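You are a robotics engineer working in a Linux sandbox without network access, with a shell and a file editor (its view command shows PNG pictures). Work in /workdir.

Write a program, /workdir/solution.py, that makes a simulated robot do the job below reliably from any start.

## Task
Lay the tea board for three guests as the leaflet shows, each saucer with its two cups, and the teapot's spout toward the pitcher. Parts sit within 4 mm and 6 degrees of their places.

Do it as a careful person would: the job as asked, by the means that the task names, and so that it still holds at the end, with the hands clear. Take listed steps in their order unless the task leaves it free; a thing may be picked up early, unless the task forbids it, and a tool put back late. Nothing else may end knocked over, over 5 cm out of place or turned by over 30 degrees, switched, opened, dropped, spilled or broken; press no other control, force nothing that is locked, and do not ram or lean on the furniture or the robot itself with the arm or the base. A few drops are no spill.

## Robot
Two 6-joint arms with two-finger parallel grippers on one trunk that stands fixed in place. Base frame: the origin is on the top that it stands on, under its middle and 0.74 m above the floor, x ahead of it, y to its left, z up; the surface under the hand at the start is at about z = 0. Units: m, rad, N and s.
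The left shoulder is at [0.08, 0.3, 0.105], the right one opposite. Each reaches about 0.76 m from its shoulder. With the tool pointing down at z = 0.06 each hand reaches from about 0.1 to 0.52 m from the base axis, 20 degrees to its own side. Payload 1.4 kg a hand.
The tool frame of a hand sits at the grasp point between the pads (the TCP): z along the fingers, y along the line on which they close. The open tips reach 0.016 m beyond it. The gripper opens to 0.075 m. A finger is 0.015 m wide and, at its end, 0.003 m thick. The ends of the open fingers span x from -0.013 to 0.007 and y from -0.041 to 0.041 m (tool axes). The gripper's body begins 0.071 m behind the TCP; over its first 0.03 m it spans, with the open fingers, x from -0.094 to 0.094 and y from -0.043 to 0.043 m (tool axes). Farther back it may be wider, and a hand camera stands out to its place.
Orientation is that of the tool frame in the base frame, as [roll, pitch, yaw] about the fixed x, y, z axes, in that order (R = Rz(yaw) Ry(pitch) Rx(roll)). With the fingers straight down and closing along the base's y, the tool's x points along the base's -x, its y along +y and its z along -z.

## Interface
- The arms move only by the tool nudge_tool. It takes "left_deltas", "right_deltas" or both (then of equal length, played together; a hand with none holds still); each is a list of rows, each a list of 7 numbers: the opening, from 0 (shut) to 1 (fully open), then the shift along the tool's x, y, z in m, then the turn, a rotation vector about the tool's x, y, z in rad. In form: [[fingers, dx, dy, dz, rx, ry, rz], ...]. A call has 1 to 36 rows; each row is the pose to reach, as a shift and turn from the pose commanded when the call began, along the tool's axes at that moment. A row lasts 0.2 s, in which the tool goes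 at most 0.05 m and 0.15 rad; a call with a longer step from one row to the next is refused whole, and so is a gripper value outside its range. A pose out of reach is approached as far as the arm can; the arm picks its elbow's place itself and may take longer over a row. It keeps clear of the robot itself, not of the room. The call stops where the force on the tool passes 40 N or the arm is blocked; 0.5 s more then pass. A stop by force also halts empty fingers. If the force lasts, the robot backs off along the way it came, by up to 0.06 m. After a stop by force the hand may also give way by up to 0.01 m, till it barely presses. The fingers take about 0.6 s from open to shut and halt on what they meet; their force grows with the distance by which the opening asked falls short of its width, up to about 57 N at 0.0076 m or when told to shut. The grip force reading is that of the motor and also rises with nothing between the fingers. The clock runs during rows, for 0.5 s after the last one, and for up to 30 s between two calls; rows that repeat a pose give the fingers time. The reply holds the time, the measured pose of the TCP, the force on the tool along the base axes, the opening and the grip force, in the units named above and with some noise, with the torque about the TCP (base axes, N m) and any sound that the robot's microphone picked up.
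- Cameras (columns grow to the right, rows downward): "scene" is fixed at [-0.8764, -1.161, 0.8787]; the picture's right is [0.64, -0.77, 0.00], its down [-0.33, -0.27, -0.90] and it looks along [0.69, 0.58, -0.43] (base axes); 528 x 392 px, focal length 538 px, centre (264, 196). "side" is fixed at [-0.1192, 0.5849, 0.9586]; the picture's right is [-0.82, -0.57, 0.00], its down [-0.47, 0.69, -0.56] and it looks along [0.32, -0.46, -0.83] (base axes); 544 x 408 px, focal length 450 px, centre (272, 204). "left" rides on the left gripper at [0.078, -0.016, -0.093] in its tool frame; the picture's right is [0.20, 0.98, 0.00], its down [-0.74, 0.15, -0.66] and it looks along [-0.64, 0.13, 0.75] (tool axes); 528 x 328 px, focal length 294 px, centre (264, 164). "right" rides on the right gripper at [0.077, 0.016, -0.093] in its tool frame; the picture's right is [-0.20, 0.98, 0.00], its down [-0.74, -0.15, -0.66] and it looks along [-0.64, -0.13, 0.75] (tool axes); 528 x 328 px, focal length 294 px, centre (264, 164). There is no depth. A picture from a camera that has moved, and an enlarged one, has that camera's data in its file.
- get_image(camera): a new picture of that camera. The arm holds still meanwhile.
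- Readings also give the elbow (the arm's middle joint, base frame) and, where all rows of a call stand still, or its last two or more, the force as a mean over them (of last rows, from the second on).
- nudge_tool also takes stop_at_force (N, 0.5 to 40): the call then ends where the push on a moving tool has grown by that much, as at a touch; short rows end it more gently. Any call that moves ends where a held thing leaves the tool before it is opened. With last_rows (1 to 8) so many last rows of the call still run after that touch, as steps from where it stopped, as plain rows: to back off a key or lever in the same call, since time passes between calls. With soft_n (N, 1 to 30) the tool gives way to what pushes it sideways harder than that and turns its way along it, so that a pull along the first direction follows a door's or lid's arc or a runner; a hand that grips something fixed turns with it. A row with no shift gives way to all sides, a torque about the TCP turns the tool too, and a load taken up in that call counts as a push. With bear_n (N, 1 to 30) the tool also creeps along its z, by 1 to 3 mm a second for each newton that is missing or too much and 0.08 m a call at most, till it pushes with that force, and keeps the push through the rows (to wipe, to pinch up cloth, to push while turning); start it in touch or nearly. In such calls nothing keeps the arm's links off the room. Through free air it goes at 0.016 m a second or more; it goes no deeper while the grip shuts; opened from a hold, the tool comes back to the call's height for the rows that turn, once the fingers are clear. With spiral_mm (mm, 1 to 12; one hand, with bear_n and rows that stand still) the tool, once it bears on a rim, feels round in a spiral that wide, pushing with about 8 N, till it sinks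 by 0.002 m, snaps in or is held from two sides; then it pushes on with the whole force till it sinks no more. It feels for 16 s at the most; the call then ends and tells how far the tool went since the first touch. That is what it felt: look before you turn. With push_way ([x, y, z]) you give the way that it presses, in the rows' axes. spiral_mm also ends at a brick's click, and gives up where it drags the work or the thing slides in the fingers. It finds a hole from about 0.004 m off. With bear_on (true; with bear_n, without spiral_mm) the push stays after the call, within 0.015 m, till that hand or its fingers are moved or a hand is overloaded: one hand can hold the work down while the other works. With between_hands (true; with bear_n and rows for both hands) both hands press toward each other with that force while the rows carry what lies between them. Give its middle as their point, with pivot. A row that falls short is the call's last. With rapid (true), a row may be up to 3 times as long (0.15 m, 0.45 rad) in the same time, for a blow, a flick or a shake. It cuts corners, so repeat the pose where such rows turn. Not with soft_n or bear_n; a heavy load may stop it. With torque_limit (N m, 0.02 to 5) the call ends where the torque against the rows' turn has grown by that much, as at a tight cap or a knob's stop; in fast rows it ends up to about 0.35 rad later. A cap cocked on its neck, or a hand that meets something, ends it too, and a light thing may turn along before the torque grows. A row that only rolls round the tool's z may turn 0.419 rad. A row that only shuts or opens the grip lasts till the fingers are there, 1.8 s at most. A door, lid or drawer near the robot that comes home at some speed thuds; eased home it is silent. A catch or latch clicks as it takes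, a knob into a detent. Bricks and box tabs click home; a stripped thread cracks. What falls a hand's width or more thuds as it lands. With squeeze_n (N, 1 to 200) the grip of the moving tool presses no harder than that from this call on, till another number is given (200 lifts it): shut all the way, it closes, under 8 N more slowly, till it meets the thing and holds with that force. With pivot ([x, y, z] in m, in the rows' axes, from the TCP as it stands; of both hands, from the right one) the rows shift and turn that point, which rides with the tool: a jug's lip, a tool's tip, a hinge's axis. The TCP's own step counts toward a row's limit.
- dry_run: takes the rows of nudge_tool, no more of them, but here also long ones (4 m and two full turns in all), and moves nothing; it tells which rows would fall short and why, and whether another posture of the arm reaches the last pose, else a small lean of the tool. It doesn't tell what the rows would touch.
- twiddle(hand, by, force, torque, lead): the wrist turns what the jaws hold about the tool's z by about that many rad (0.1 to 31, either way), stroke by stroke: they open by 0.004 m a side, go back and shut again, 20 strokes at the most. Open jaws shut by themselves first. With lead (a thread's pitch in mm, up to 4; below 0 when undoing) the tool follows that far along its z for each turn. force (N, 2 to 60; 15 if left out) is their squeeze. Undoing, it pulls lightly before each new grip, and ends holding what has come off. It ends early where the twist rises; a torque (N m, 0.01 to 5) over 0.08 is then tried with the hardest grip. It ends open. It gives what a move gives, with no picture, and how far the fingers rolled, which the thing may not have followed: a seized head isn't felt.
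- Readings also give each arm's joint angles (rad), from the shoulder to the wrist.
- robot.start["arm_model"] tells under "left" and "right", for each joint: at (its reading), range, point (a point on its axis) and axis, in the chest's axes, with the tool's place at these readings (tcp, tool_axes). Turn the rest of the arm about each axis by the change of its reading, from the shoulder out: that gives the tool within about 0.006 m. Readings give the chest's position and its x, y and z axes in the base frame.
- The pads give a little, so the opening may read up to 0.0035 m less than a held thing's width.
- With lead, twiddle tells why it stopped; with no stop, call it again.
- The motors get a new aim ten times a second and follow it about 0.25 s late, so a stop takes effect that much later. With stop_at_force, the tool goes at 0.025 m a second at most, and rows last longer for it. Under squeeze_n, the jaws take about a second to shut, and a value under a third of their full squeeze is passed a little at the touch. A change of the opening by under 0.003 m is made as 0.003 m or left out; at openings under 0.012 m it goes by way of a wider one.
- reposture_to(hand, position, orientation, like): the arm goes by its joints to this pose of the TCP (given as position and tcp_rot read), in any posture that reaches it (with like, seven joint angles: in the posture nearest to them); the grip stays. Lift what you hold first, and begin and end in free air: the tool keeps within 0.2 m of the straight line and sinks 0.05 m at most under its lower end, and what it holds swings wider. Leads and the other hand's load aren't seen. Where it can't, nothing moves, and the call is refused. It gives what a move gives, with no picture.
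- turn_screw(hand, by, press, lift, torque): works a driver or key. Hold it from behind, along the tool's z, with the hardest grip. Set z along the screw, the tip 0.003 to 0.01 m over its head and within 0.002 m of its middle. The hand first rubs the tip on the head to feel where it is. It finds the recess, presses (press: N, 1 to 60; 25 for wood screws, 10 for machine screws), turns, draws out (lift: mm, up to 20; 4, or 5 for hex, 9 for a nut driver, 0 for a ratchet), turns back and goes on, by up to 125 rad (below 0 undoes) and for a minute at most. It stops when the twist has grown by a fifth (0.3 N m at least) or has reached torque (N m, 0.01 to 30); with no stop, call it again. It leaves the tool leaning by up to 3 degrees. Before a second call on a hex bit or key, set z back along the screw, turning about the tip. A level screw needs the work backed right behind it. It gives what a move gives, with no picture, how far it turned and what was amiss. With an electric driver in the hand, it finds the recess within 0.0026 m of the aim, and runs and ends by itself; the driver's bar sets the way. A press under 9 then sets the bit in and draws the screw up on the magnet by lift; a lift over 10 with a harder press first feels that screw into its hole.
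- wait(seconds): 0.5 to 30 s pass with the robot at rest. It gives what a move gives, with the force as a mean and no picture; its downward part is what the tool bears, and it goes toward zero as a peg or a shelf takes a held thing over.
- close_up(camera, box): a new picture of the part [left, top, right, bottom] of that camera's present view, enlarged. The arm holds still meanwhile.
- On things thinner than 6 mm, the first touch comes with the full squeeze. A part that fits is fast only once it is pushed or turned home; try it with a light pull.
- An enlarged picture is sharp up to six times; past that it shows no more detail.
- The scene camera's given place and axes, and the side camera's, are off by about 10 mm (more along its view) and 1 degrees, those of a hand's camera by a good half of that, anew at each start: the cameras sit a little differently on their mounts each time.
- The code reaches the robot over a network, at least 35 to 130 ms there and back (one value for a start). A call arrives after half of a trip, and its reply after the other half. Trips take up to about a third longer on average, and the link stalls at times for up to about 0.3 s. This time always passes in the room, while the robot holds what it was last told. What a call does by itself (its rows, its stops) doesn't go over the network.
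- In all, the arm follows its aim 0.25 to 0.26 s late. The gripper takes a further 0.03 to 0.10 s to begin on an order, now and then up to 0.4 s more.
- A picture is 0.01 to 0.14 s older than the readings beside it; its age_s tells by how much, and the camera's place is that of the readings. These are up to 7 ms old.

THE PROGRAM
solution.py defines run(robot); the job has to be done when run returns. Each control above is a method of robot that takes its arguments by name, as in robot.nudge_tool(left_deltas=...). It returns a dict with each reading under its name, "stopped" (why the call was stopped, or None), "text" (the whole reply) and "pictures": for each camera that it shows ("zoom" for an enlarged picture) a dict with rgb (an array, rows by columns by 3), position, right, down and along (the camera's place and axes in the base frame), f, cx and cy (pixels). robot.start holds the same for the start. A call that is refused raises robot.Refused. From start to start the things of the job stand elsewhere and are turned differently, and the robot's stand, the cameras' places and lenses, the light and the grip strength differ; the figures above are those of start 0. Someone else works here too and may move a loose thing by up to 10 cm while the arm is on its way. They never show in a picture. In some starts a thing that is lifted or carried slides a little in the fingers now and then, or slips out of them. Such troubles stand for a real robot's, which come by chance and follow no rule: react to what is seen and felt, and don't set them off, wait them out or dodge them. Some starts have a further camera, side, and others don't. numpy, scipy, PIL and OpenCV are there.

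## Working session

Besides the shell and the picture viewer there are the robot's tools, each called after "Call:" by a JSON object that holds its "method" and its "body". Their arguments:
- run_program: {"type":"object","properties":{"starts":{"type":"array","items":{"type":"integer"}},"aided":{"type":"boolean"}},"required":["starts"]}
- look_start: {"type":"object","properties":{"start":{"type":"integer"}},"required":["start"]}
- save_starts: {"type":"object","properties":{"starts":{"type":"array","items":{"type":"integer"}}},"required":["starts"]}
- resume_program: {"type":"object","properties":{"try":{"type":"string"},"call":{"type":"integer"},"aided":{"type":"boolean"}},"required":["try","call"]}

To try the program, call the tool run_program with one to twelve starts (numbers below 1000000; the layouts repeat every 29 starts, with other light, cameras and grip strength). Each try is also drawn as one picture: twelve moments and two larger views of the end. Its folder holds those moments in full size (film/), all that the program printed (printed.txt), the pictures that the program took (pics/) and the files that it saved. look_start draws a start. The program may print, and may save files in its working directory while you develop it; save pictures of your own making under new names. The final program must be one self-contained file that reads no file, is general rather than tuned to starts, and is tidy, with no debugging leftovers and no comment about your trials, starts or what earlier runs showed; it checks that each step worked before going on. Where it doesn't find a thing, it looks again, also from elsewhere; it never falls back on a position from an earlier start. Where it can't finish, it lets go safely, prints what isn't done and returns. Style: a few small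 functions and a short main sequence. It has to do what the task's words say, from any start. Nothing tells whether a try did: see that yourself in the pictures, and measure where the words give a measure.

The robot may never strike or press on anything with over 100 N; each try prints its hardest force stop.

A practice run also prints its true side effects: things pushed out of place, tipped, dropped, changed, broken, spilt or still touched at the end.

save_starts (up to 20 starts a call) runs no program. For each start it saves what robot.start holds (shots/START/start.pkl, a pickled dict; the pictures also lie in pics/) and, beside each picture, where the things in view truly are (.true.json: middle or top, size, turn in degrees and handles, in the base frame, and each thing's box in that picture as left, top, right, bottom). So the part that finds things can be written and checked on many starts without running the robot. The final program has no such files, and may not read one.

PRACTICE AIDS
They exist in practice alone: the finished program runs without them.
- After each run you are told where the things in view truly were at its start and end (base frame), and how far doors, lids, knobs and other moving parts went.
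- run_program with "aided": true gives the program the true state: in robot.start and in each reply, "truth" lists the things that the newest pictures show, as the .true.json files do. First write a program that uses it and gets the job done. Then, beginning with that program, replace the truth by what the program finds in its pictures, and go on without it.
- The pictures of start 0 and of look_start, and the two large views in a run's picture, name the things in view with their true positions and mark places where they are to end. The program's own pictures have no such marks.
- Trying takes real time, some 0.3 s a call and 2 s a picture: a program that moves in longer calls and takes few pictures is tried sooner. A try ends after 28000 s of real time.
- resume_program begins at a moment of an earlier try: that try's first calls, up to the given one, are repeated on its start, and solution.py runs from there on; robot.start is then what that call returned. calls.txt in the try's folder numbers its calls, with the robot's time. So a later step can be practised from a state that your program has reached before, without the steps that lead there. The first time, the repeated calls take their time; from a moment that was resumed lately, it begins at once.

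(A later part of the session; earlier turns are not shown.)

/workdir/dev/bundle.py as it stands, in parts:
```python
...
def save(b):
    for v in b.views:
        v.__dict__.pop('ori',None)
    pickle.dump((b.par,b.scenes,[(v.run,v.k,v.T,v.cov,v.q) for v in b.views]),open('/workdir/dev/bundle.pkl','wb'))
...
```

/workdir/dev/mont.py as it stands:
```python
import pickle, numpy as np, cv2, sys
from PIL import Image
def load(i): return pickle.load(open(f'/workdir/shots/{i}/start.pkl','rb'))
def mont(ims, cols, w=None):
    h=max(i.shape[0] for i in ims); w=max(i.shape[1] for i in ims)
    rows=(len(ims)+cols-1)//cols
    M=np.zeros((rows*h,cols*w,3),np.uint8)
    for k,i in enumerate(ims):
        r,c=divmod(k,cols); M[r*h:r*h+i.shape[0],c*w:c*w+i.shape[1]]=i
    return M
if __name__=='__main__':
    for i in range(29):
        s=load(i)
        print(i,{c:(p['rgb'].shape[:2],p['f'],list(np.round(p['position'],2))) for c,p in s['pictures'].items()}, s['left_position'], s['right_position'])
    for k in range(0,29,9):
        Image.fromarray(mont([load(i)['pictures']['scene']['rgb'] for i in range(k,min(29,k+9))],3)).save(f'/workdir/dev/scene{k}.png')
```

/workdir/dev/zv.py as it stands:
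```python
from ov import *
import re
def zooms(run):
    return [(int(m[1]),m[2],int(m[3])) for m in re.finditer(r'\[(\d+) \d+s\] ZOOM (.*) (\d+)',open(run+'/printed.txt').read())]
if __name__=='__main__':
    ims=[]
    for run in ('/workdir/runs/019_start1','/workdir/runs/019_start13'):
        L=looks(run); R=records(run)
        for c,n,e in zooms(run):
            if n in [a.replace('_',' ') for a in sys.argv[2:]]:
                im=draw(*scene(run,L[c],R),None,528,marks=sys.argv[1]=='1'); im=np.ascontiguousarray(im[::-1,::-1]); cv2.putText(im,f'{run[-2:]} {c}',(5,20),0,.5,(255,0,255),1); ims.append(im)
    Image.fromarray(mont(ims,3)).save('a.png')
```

View /workdir/dev/b.png

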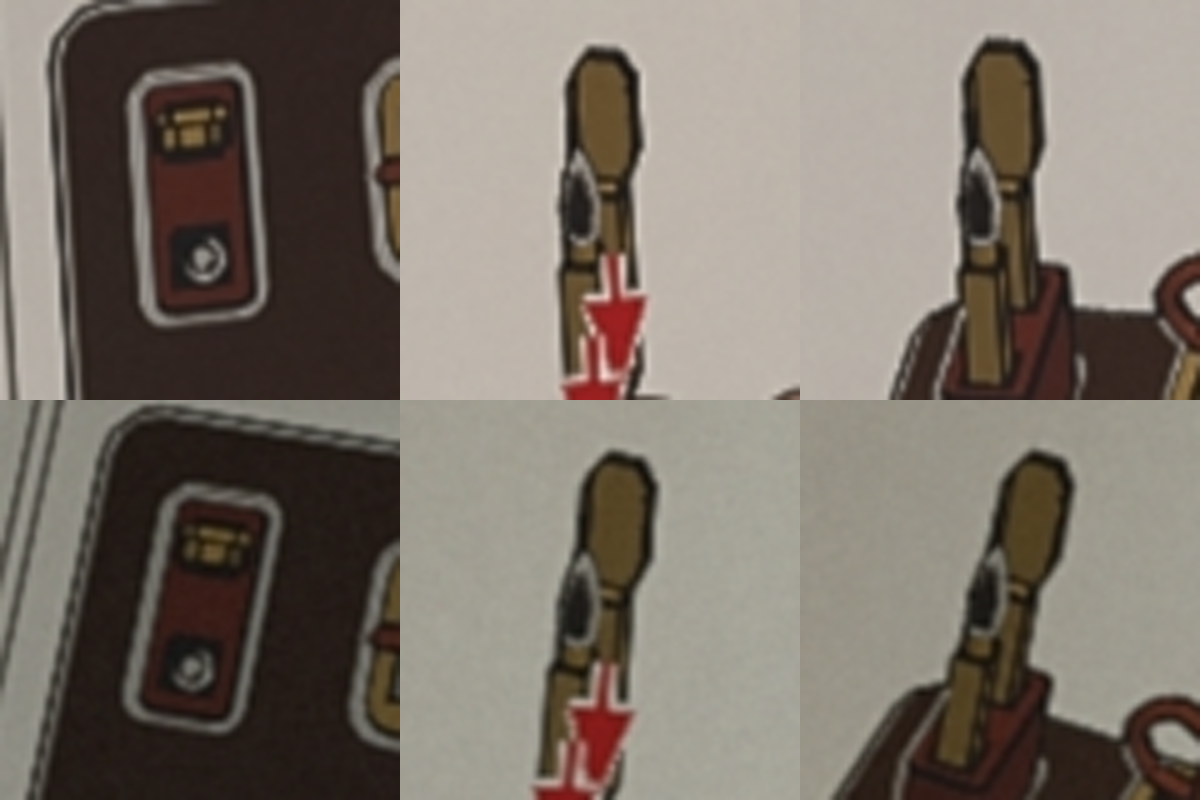

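View /workdir/dev/a.png

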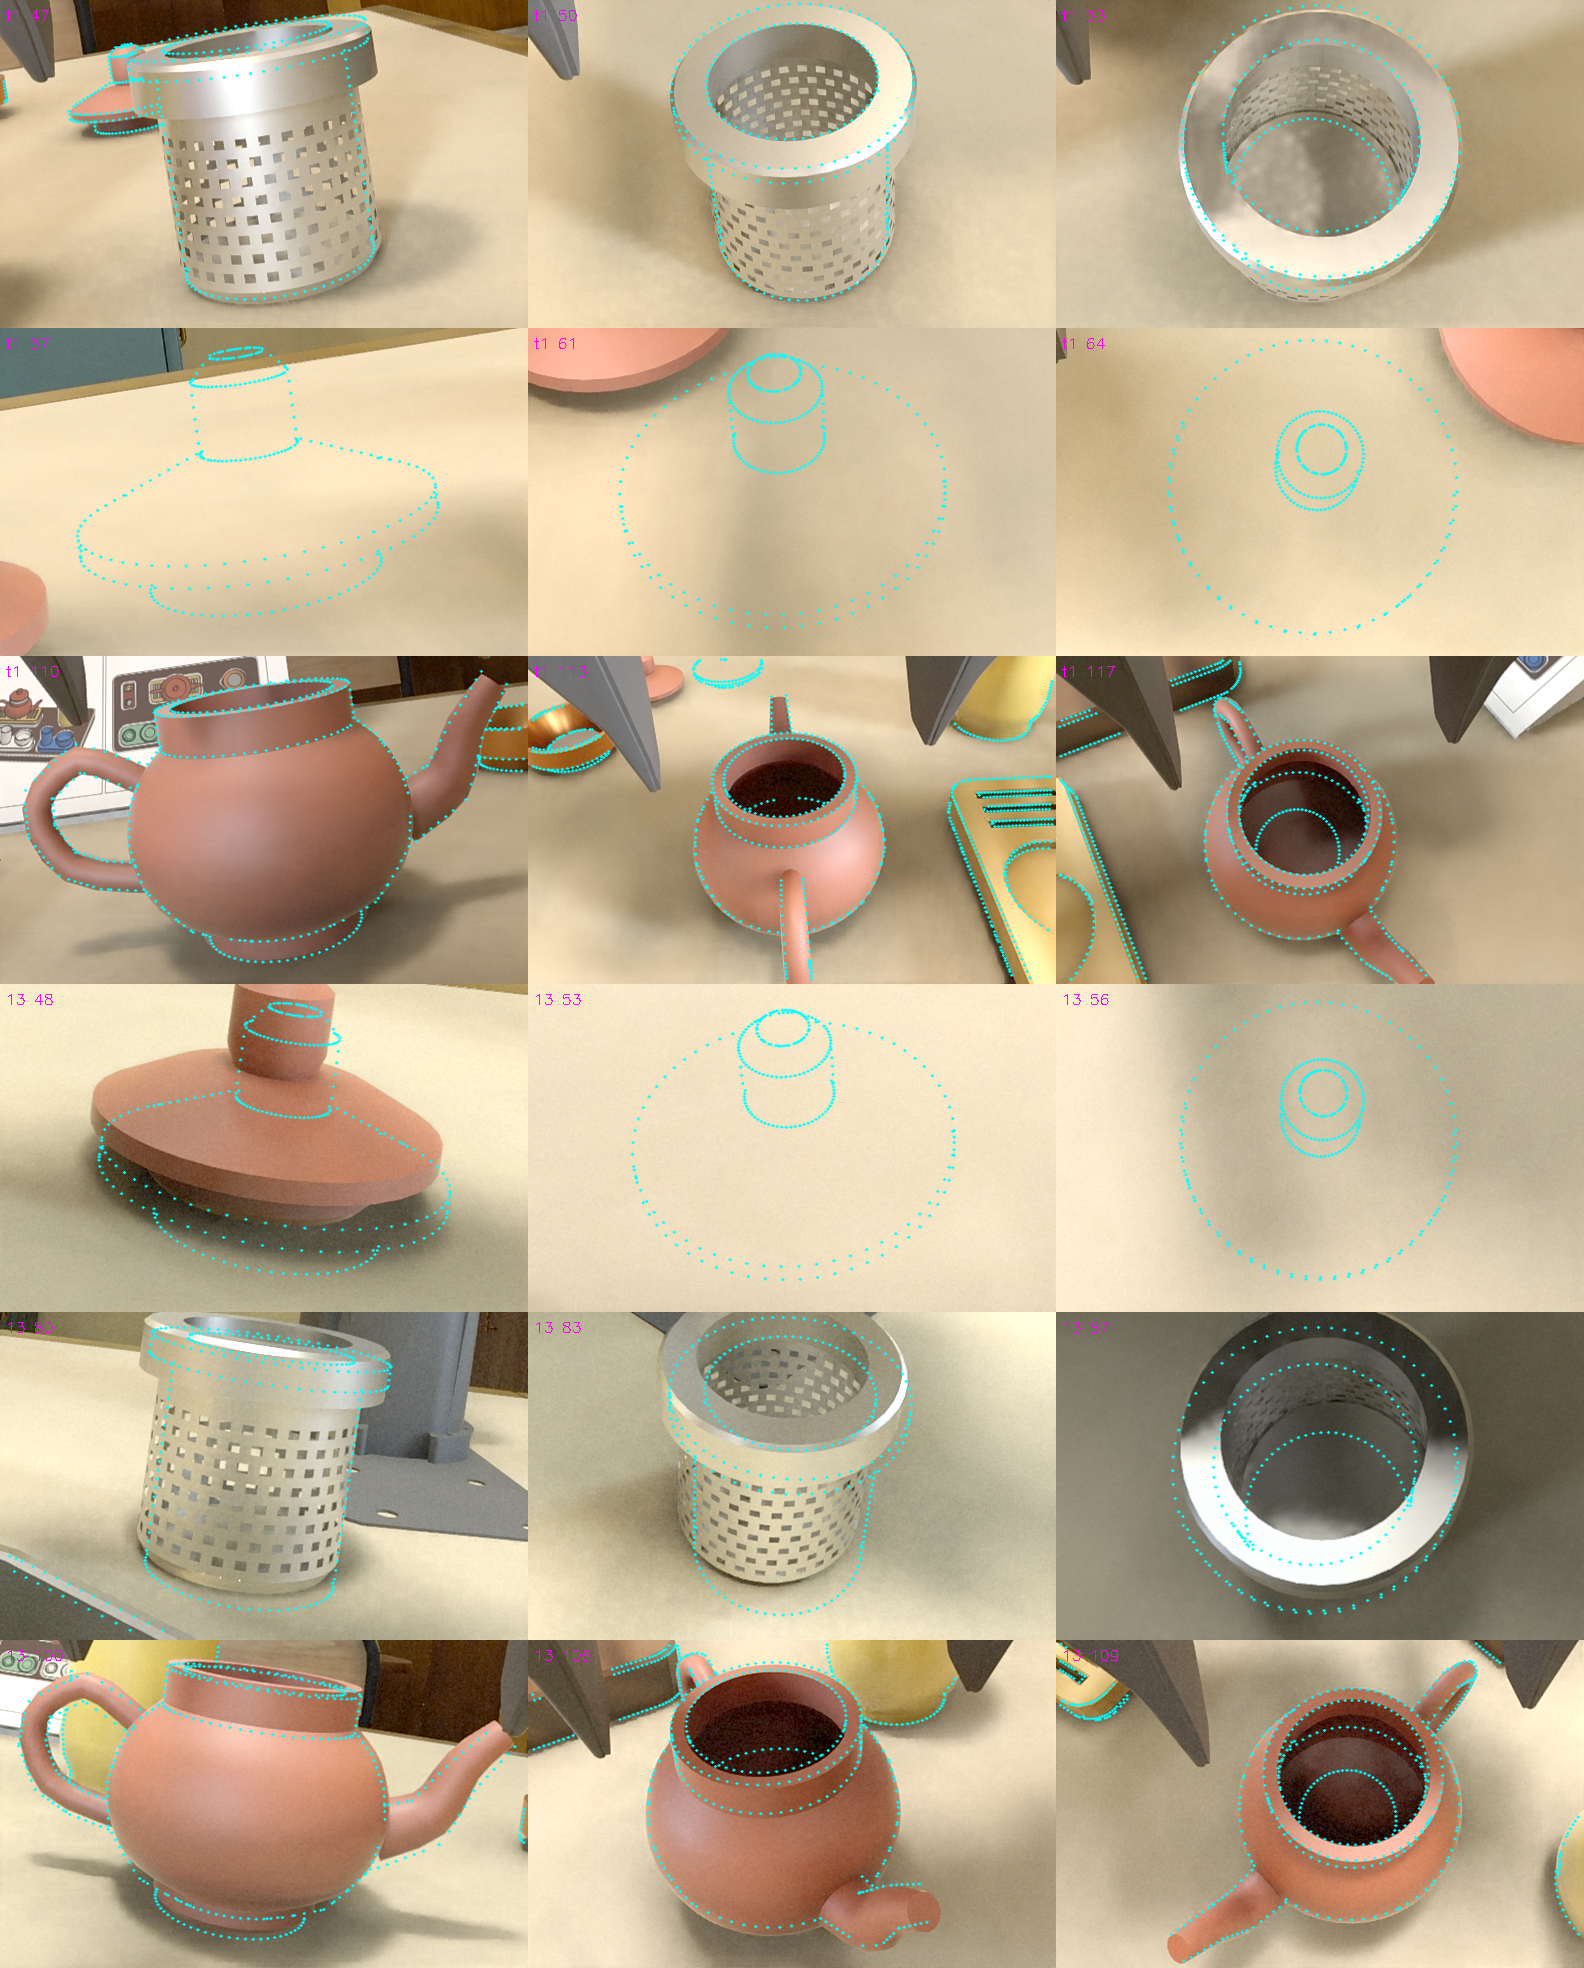

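```bash
cd /workdir/dev; python zv.py 0 pan grate pitcher strainer; python -c "
from mont import *
im=np.array(Image.open('a.png')); Image.fromarray(im[:328*5]).save('a.png')"; cp a.png b.png; python zv.py 0 block scoop brush green_aroma_cup green_tasting_cup; python -c "
from mont import *
im=np.array(Image.open('a.png')); Image.fromarray(im[:328*5]).save('a.png')"
```

```text
(no output)
```

View /workdir/dev/b.png

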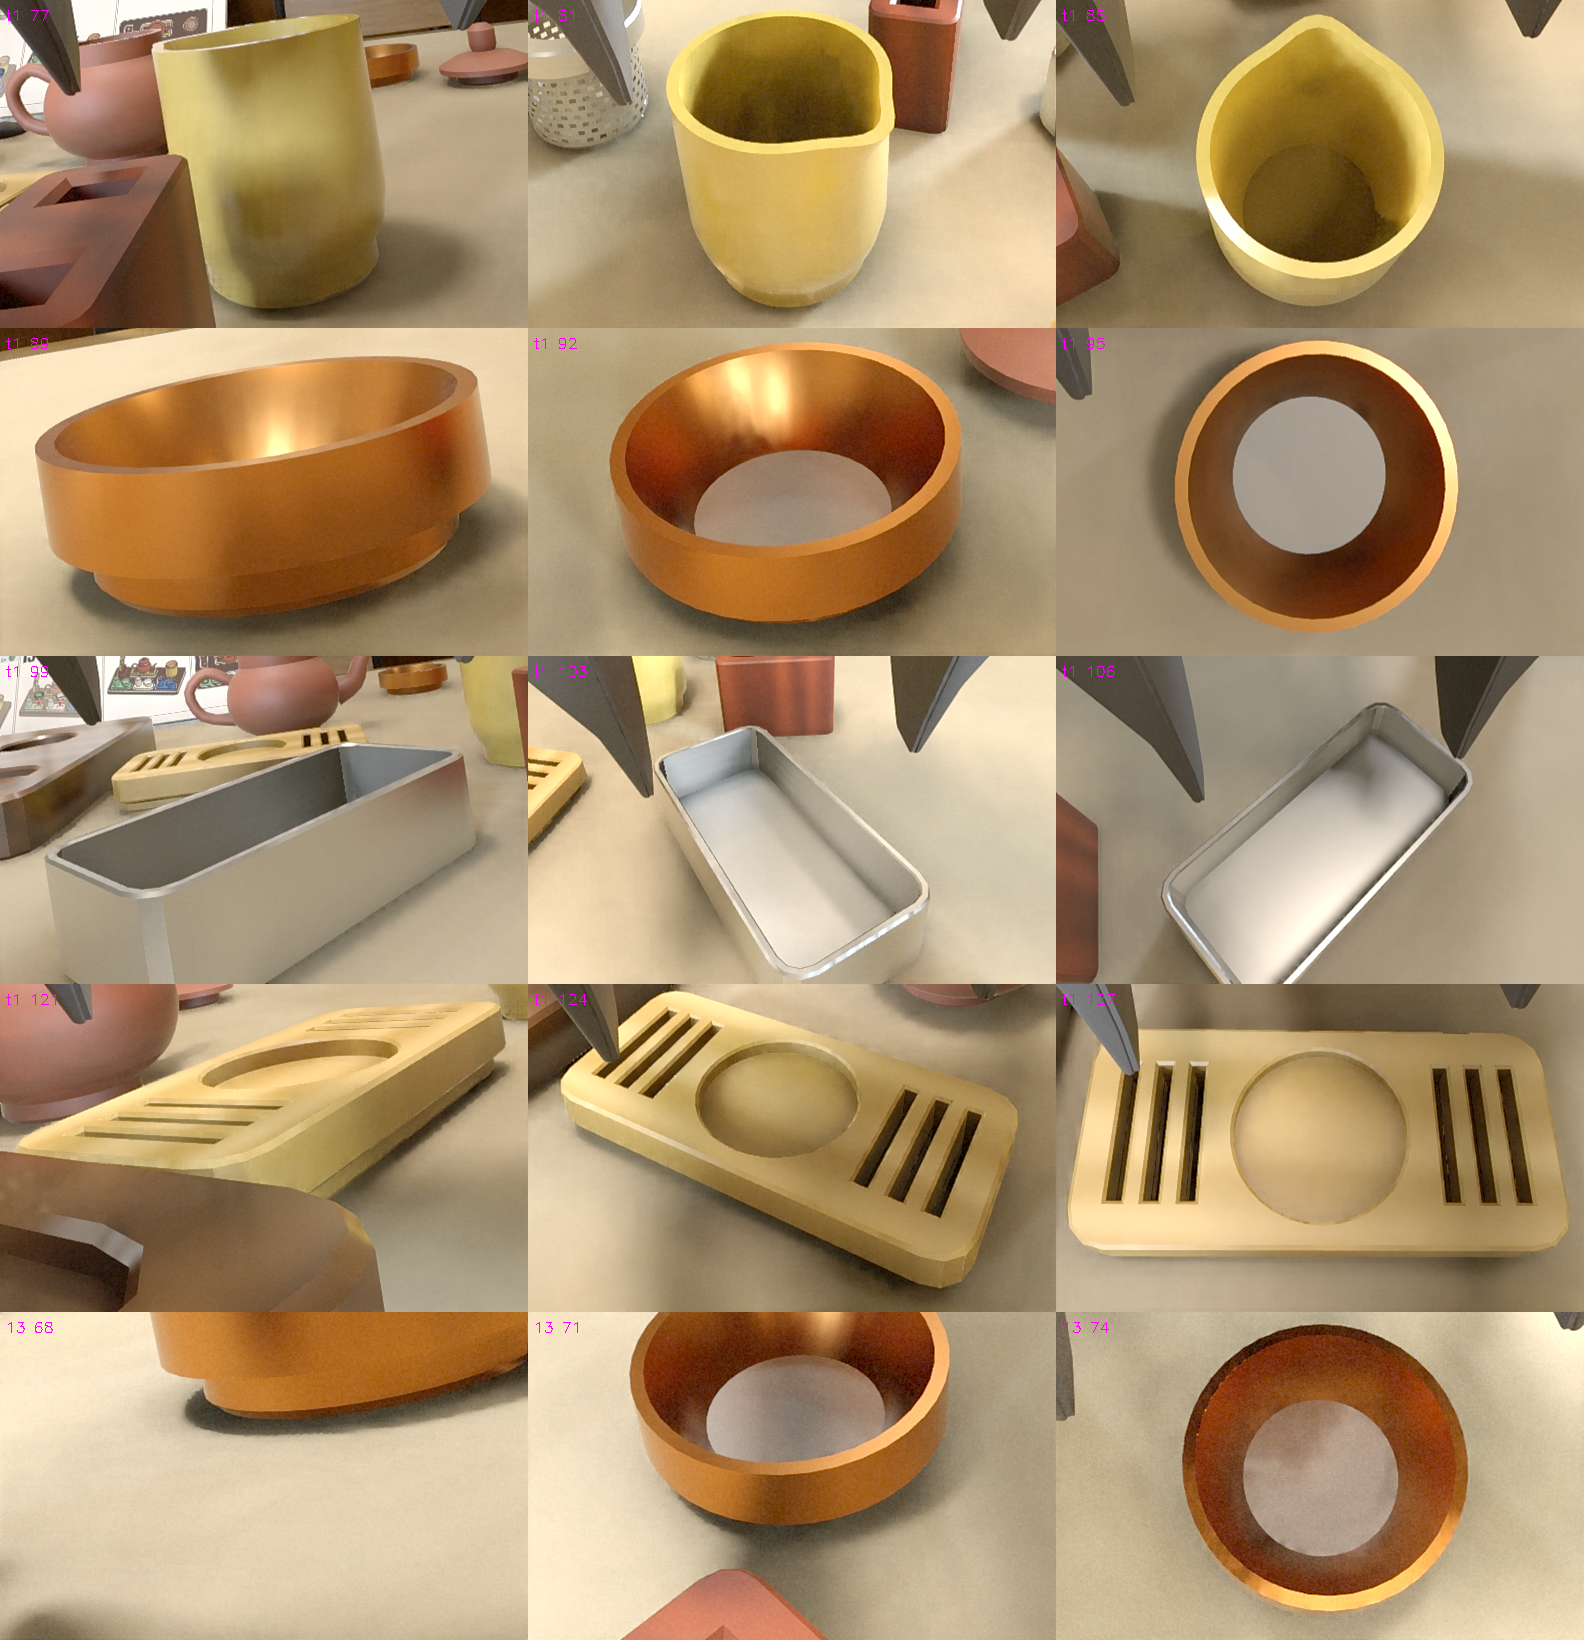

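View /workdir/dev/a.png

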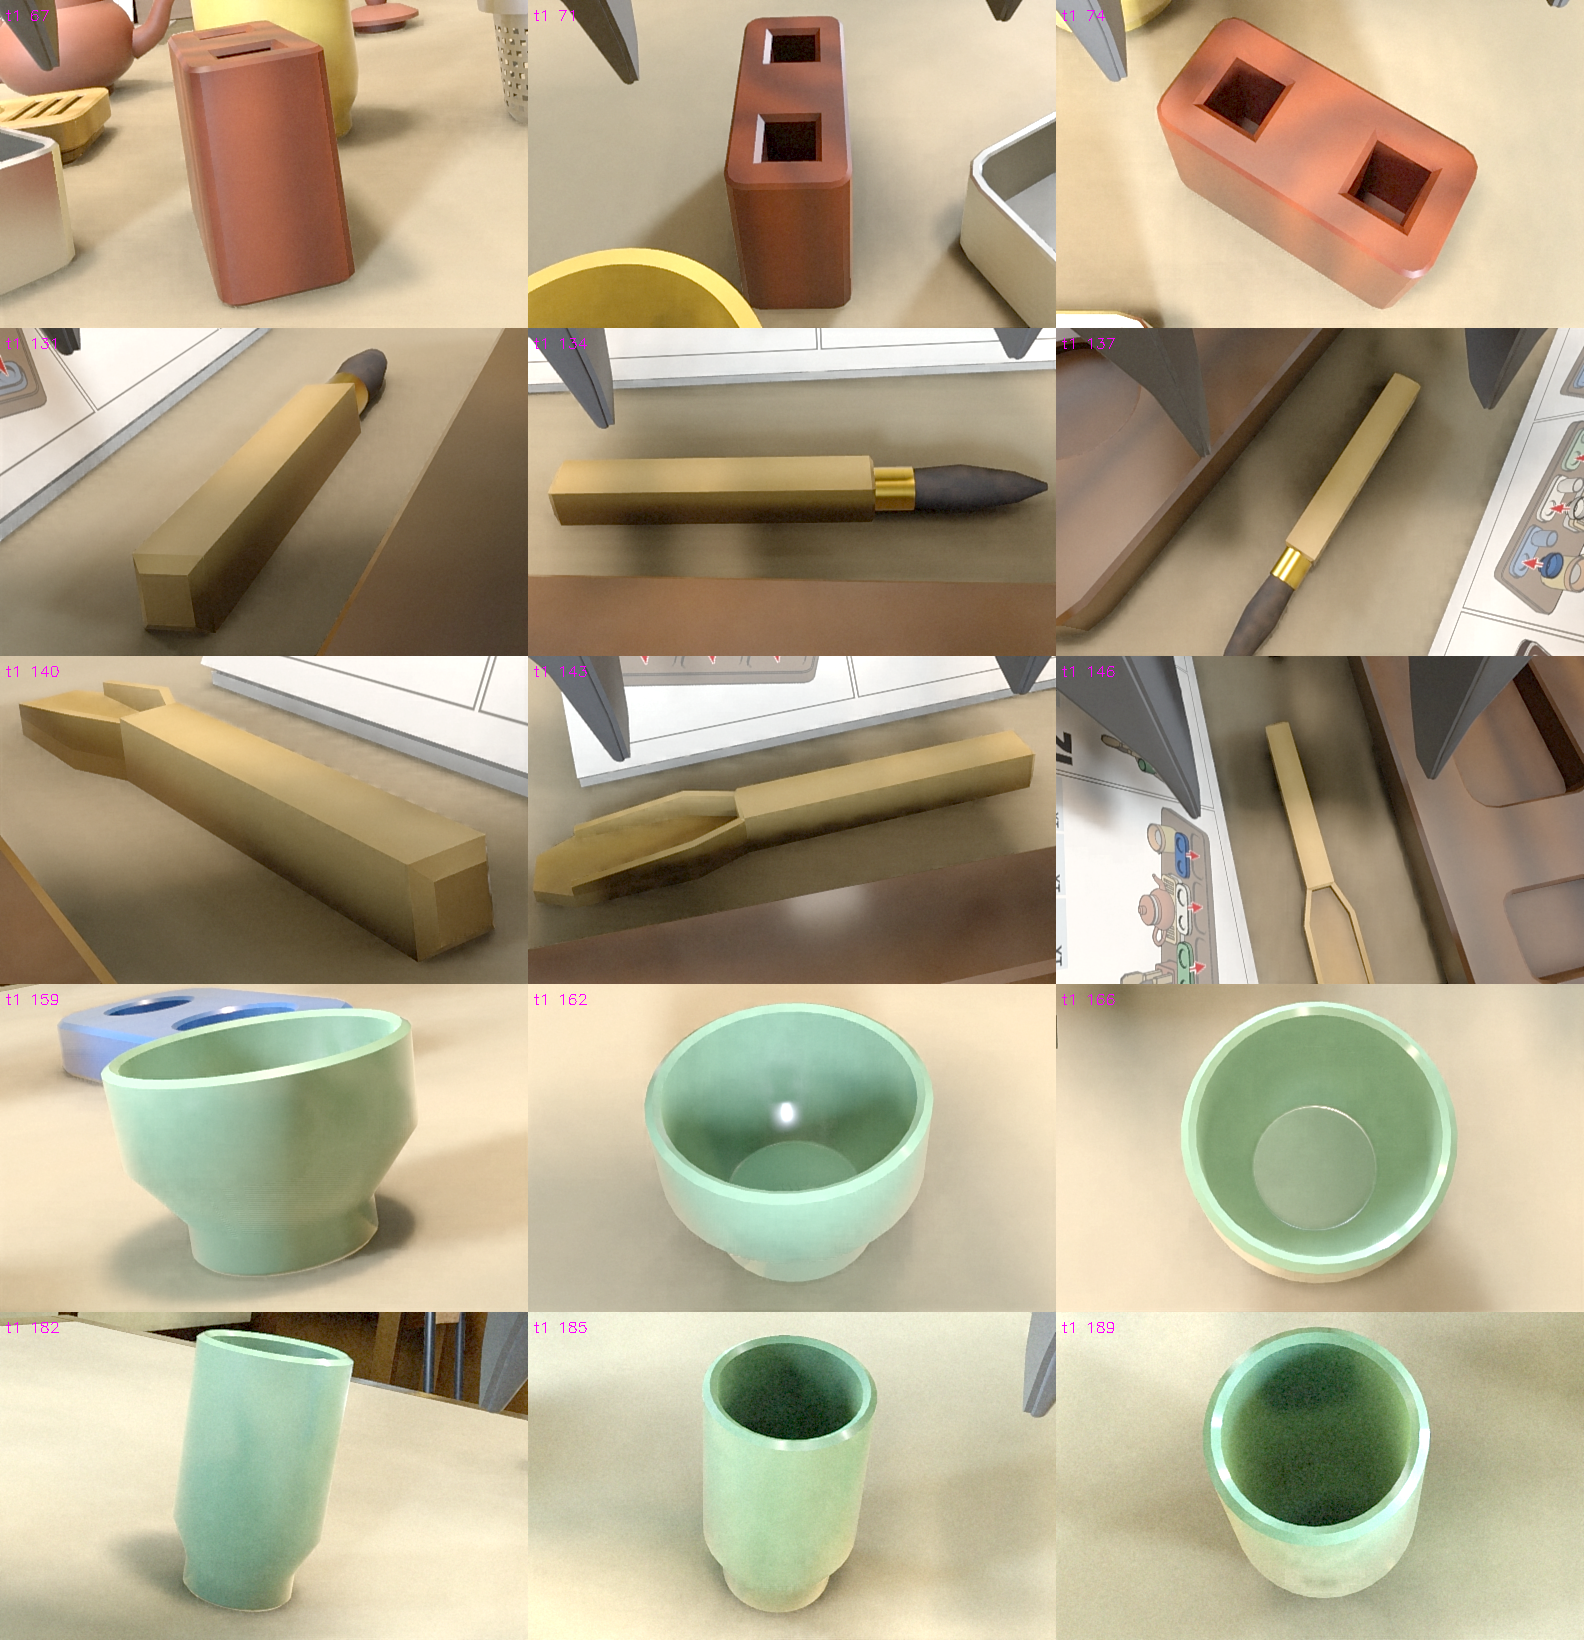

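```bash
cd /workdir/dev; ls -la . src; wc -l src/*
```

```text
.:
total 26120
drwxr-xr-x 4 agent agent    4096 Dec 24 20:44 .
drwxr-xr-x 7 agent agent    4096 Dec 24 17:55 ..
-rw-r--r-- 1 agent agent 3208936 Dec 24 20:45 a.png
-rw-r--r-- 1 agent agent 1590143 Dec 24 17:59 a0.png
-rw-r--r-- 1 agent agent 1195744 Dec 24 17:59 a1.png
-rw-r--r-- 1 agent agent 1318607 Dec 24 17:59 a2.png
-rw-r--r-- 1 agent agent 1373643 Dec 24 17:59 a3.png
-rw-r--r-- 1 agent agent 3258539 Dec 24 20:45 b.png
-rw-r--r-- 1 agent agent    3917 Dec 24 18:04 base.py
-rw-r--r-- 1 agent agent  113837 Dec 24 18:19 bundle.pkl
-rw-r--r-- 1 agent agent    5599 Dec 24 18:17 bundle.py
-rw-r--r-- 1 agent agent 2545667 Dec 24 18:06 c.png
-rw-r--r-- 1 agent agent 1023691 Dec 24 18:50 col0.pkl
-rw-r--r-- 1 agent agent  992181 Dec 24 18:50 col1.pkl
-rw-r--r-- 1 agent agent   71447 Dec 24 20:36 core.py
-rw-r--r-- 1 agent agent     128 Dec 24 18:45 data.py
-rw-r--r-- 1 agent agent  342482 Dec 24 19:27 f1.pkl
-rw-r--r-- 1 agent agent  348440 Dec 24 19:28 f2.pkl
-rw-r--r-- 1 agent agent    4367 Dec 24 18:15 fit.py
-rw-r--r-- 1 agent agent    9681 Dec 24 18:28 geo.py
-rw-r--r-- 1 agent agent    3797 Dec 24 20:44 hooks.py
-rw-r--r-- 1 agent agent   28675 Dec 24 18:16 init.pkl
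-rw-r--r-- 1 agent agent    2048 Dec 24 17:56 kin.py
-rw-r--r-- 1 agent agent  145198 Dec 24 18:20 kinerr.pkl
-rw-r--r-- 1 agent agent     360 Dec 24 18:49 mk.py
-rw-r--r-- 1 agent agent     808 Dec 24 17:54 mont.py
-rw-r--r-- 1 agent agent    1098 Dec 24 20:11 o1.txt
-rw-r--r-- 1 agent agent    1215 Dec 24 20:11 o2.txt
-rw-r--r-- 1 agent agent    1964 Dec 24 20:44 ov.py
drwxr-xr-x 2 agent agent    4096 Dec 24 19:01 poses
-rw-r--r-- 1 agent agent    3017 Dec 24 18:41 probe_scan.py
-rw-r--r-- 1 agent agent    1146 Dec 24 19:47 probe_servo.py
-rw-r--r-- 1 agent agent    2906 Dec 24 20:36 probe_zoom.py
-rw-r--r-- 1 agent agent    2021 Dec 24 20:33 replay.py
-rw-r--r-- 1 agent agent    3851 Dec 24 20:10 s1.py
-rw-r--r-- 1 agent agent     982 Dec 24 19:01 s2.py
-rw-r--r-- 1 agent agent    1049 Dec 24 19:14 s3.py
-rw-r--r-- 1 agent agent    1374 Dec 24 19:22 s4.py
-rw-r--r-- 1 agent agent    1085 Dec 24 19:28 s5.py
-rw-r--r-- 1 agent agent    1050 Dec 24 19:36 s6.py
-rw-r--r-- 1 agent agent     897 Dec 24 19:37 s7.py
-rw-r--r-- 1 agent agent    1817 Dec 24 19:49 s8.py
-rw-r--r-- 1 agent agent    1394 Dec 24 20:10 s9.py
-rw-r--r-- 1 agent agent 2660554 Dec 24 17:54 scene0.png
-rw-r--r-- 1 agent agent 2847313 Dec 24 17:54 scene18.png
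-rw-r--r-- 1 agent agent  584810 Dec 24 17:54 scene27.png
-rw-r--r-- 1 agent agent 2856726 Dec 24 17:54 scene9.png
-rw-r--r-- 1 agent agent    6058 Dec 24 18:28 shp.py
drwxr-xr-x 2 agent agent    4096 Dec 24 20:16 src
-rw-r--r-- 1 agent agent     559 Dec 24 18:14 t1.py
-rw-r--r-- 1 agent agent    1667 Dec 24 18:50 t10.py
-rw-r--r-- 1 agent agent    1115 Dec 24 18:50 t11.py
-rw-r--r-- 1 agent agent    1381 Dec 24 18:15 t2.py
-rw-r--r-- 1 agent agent     276 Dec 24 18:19 t3.py
-rw-r--r-- 1 agent agent    1530 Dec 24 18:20 t4.py
-rw-r--r-- 1 agent agent    2186 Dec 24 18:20 t5.py
-rw-r--r-- 1 agent agent     530 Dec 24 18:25 t6.py
-rw-r--r-- 1 agent agent    3168 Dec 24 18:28 t7.py
-rw-r--r-- 1 agent agent     737 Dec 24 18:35 t8.py
-rw-r--r-- 1 agent agent    1622 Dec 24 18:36 t9.py
-rw-r--r-- 1 agent agent     739 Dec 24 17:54 tab.py
-rw-r--r-- 1 agent agent     654 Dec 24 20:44 zv.py

src:
total 100
drwxr-xr-x 2 agent agent  4096 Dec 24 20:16 .
drwxr-xr-x 4 agent agent  4096 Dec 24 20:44 ..
-rw-r--r-- 1 agent agent  2108 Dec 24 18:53 p1_math.py
-rw-r--r-- 1 agent agent 10452 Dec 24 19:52 p2_shapes.py
-rw-r--r-- 1 agent agent  4236 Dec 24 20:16 p2b_models.py
-rw-r--r-- 1 agent agent  1874 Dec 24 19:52 p3_kin.py
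-rw-r--r-- 1 agent agent  8754 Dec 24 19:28 p4_vision.py
-rw-r--r-- 1 agent agent  3813 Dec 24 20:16 p5_filter.py
-rw-r--r-- 1 agent agent 19205 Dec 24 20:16 p6_world.py
-rw-r--r-- 1 agent agent  5312 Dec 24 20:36 p7_arm.py
-rw-r--r-- 1 agent agent  8464 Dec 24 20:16 p8_plan.py
-rw-r--r-- 1 agent agent  7229 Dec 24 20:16 p9_job.py
   85 src/p1_math.py
  208 src/p2_shapes.py
   68 src/p2b_models.py
   42 src/p3_kin.py
  171 src/p4_vision.py
  105 src/p5_filter.py
  367 src/p6_world.py
  117 src/p7_arm.py
  158 src/p8_plan.py
  172 src/p9_job.py
 1493 total
```

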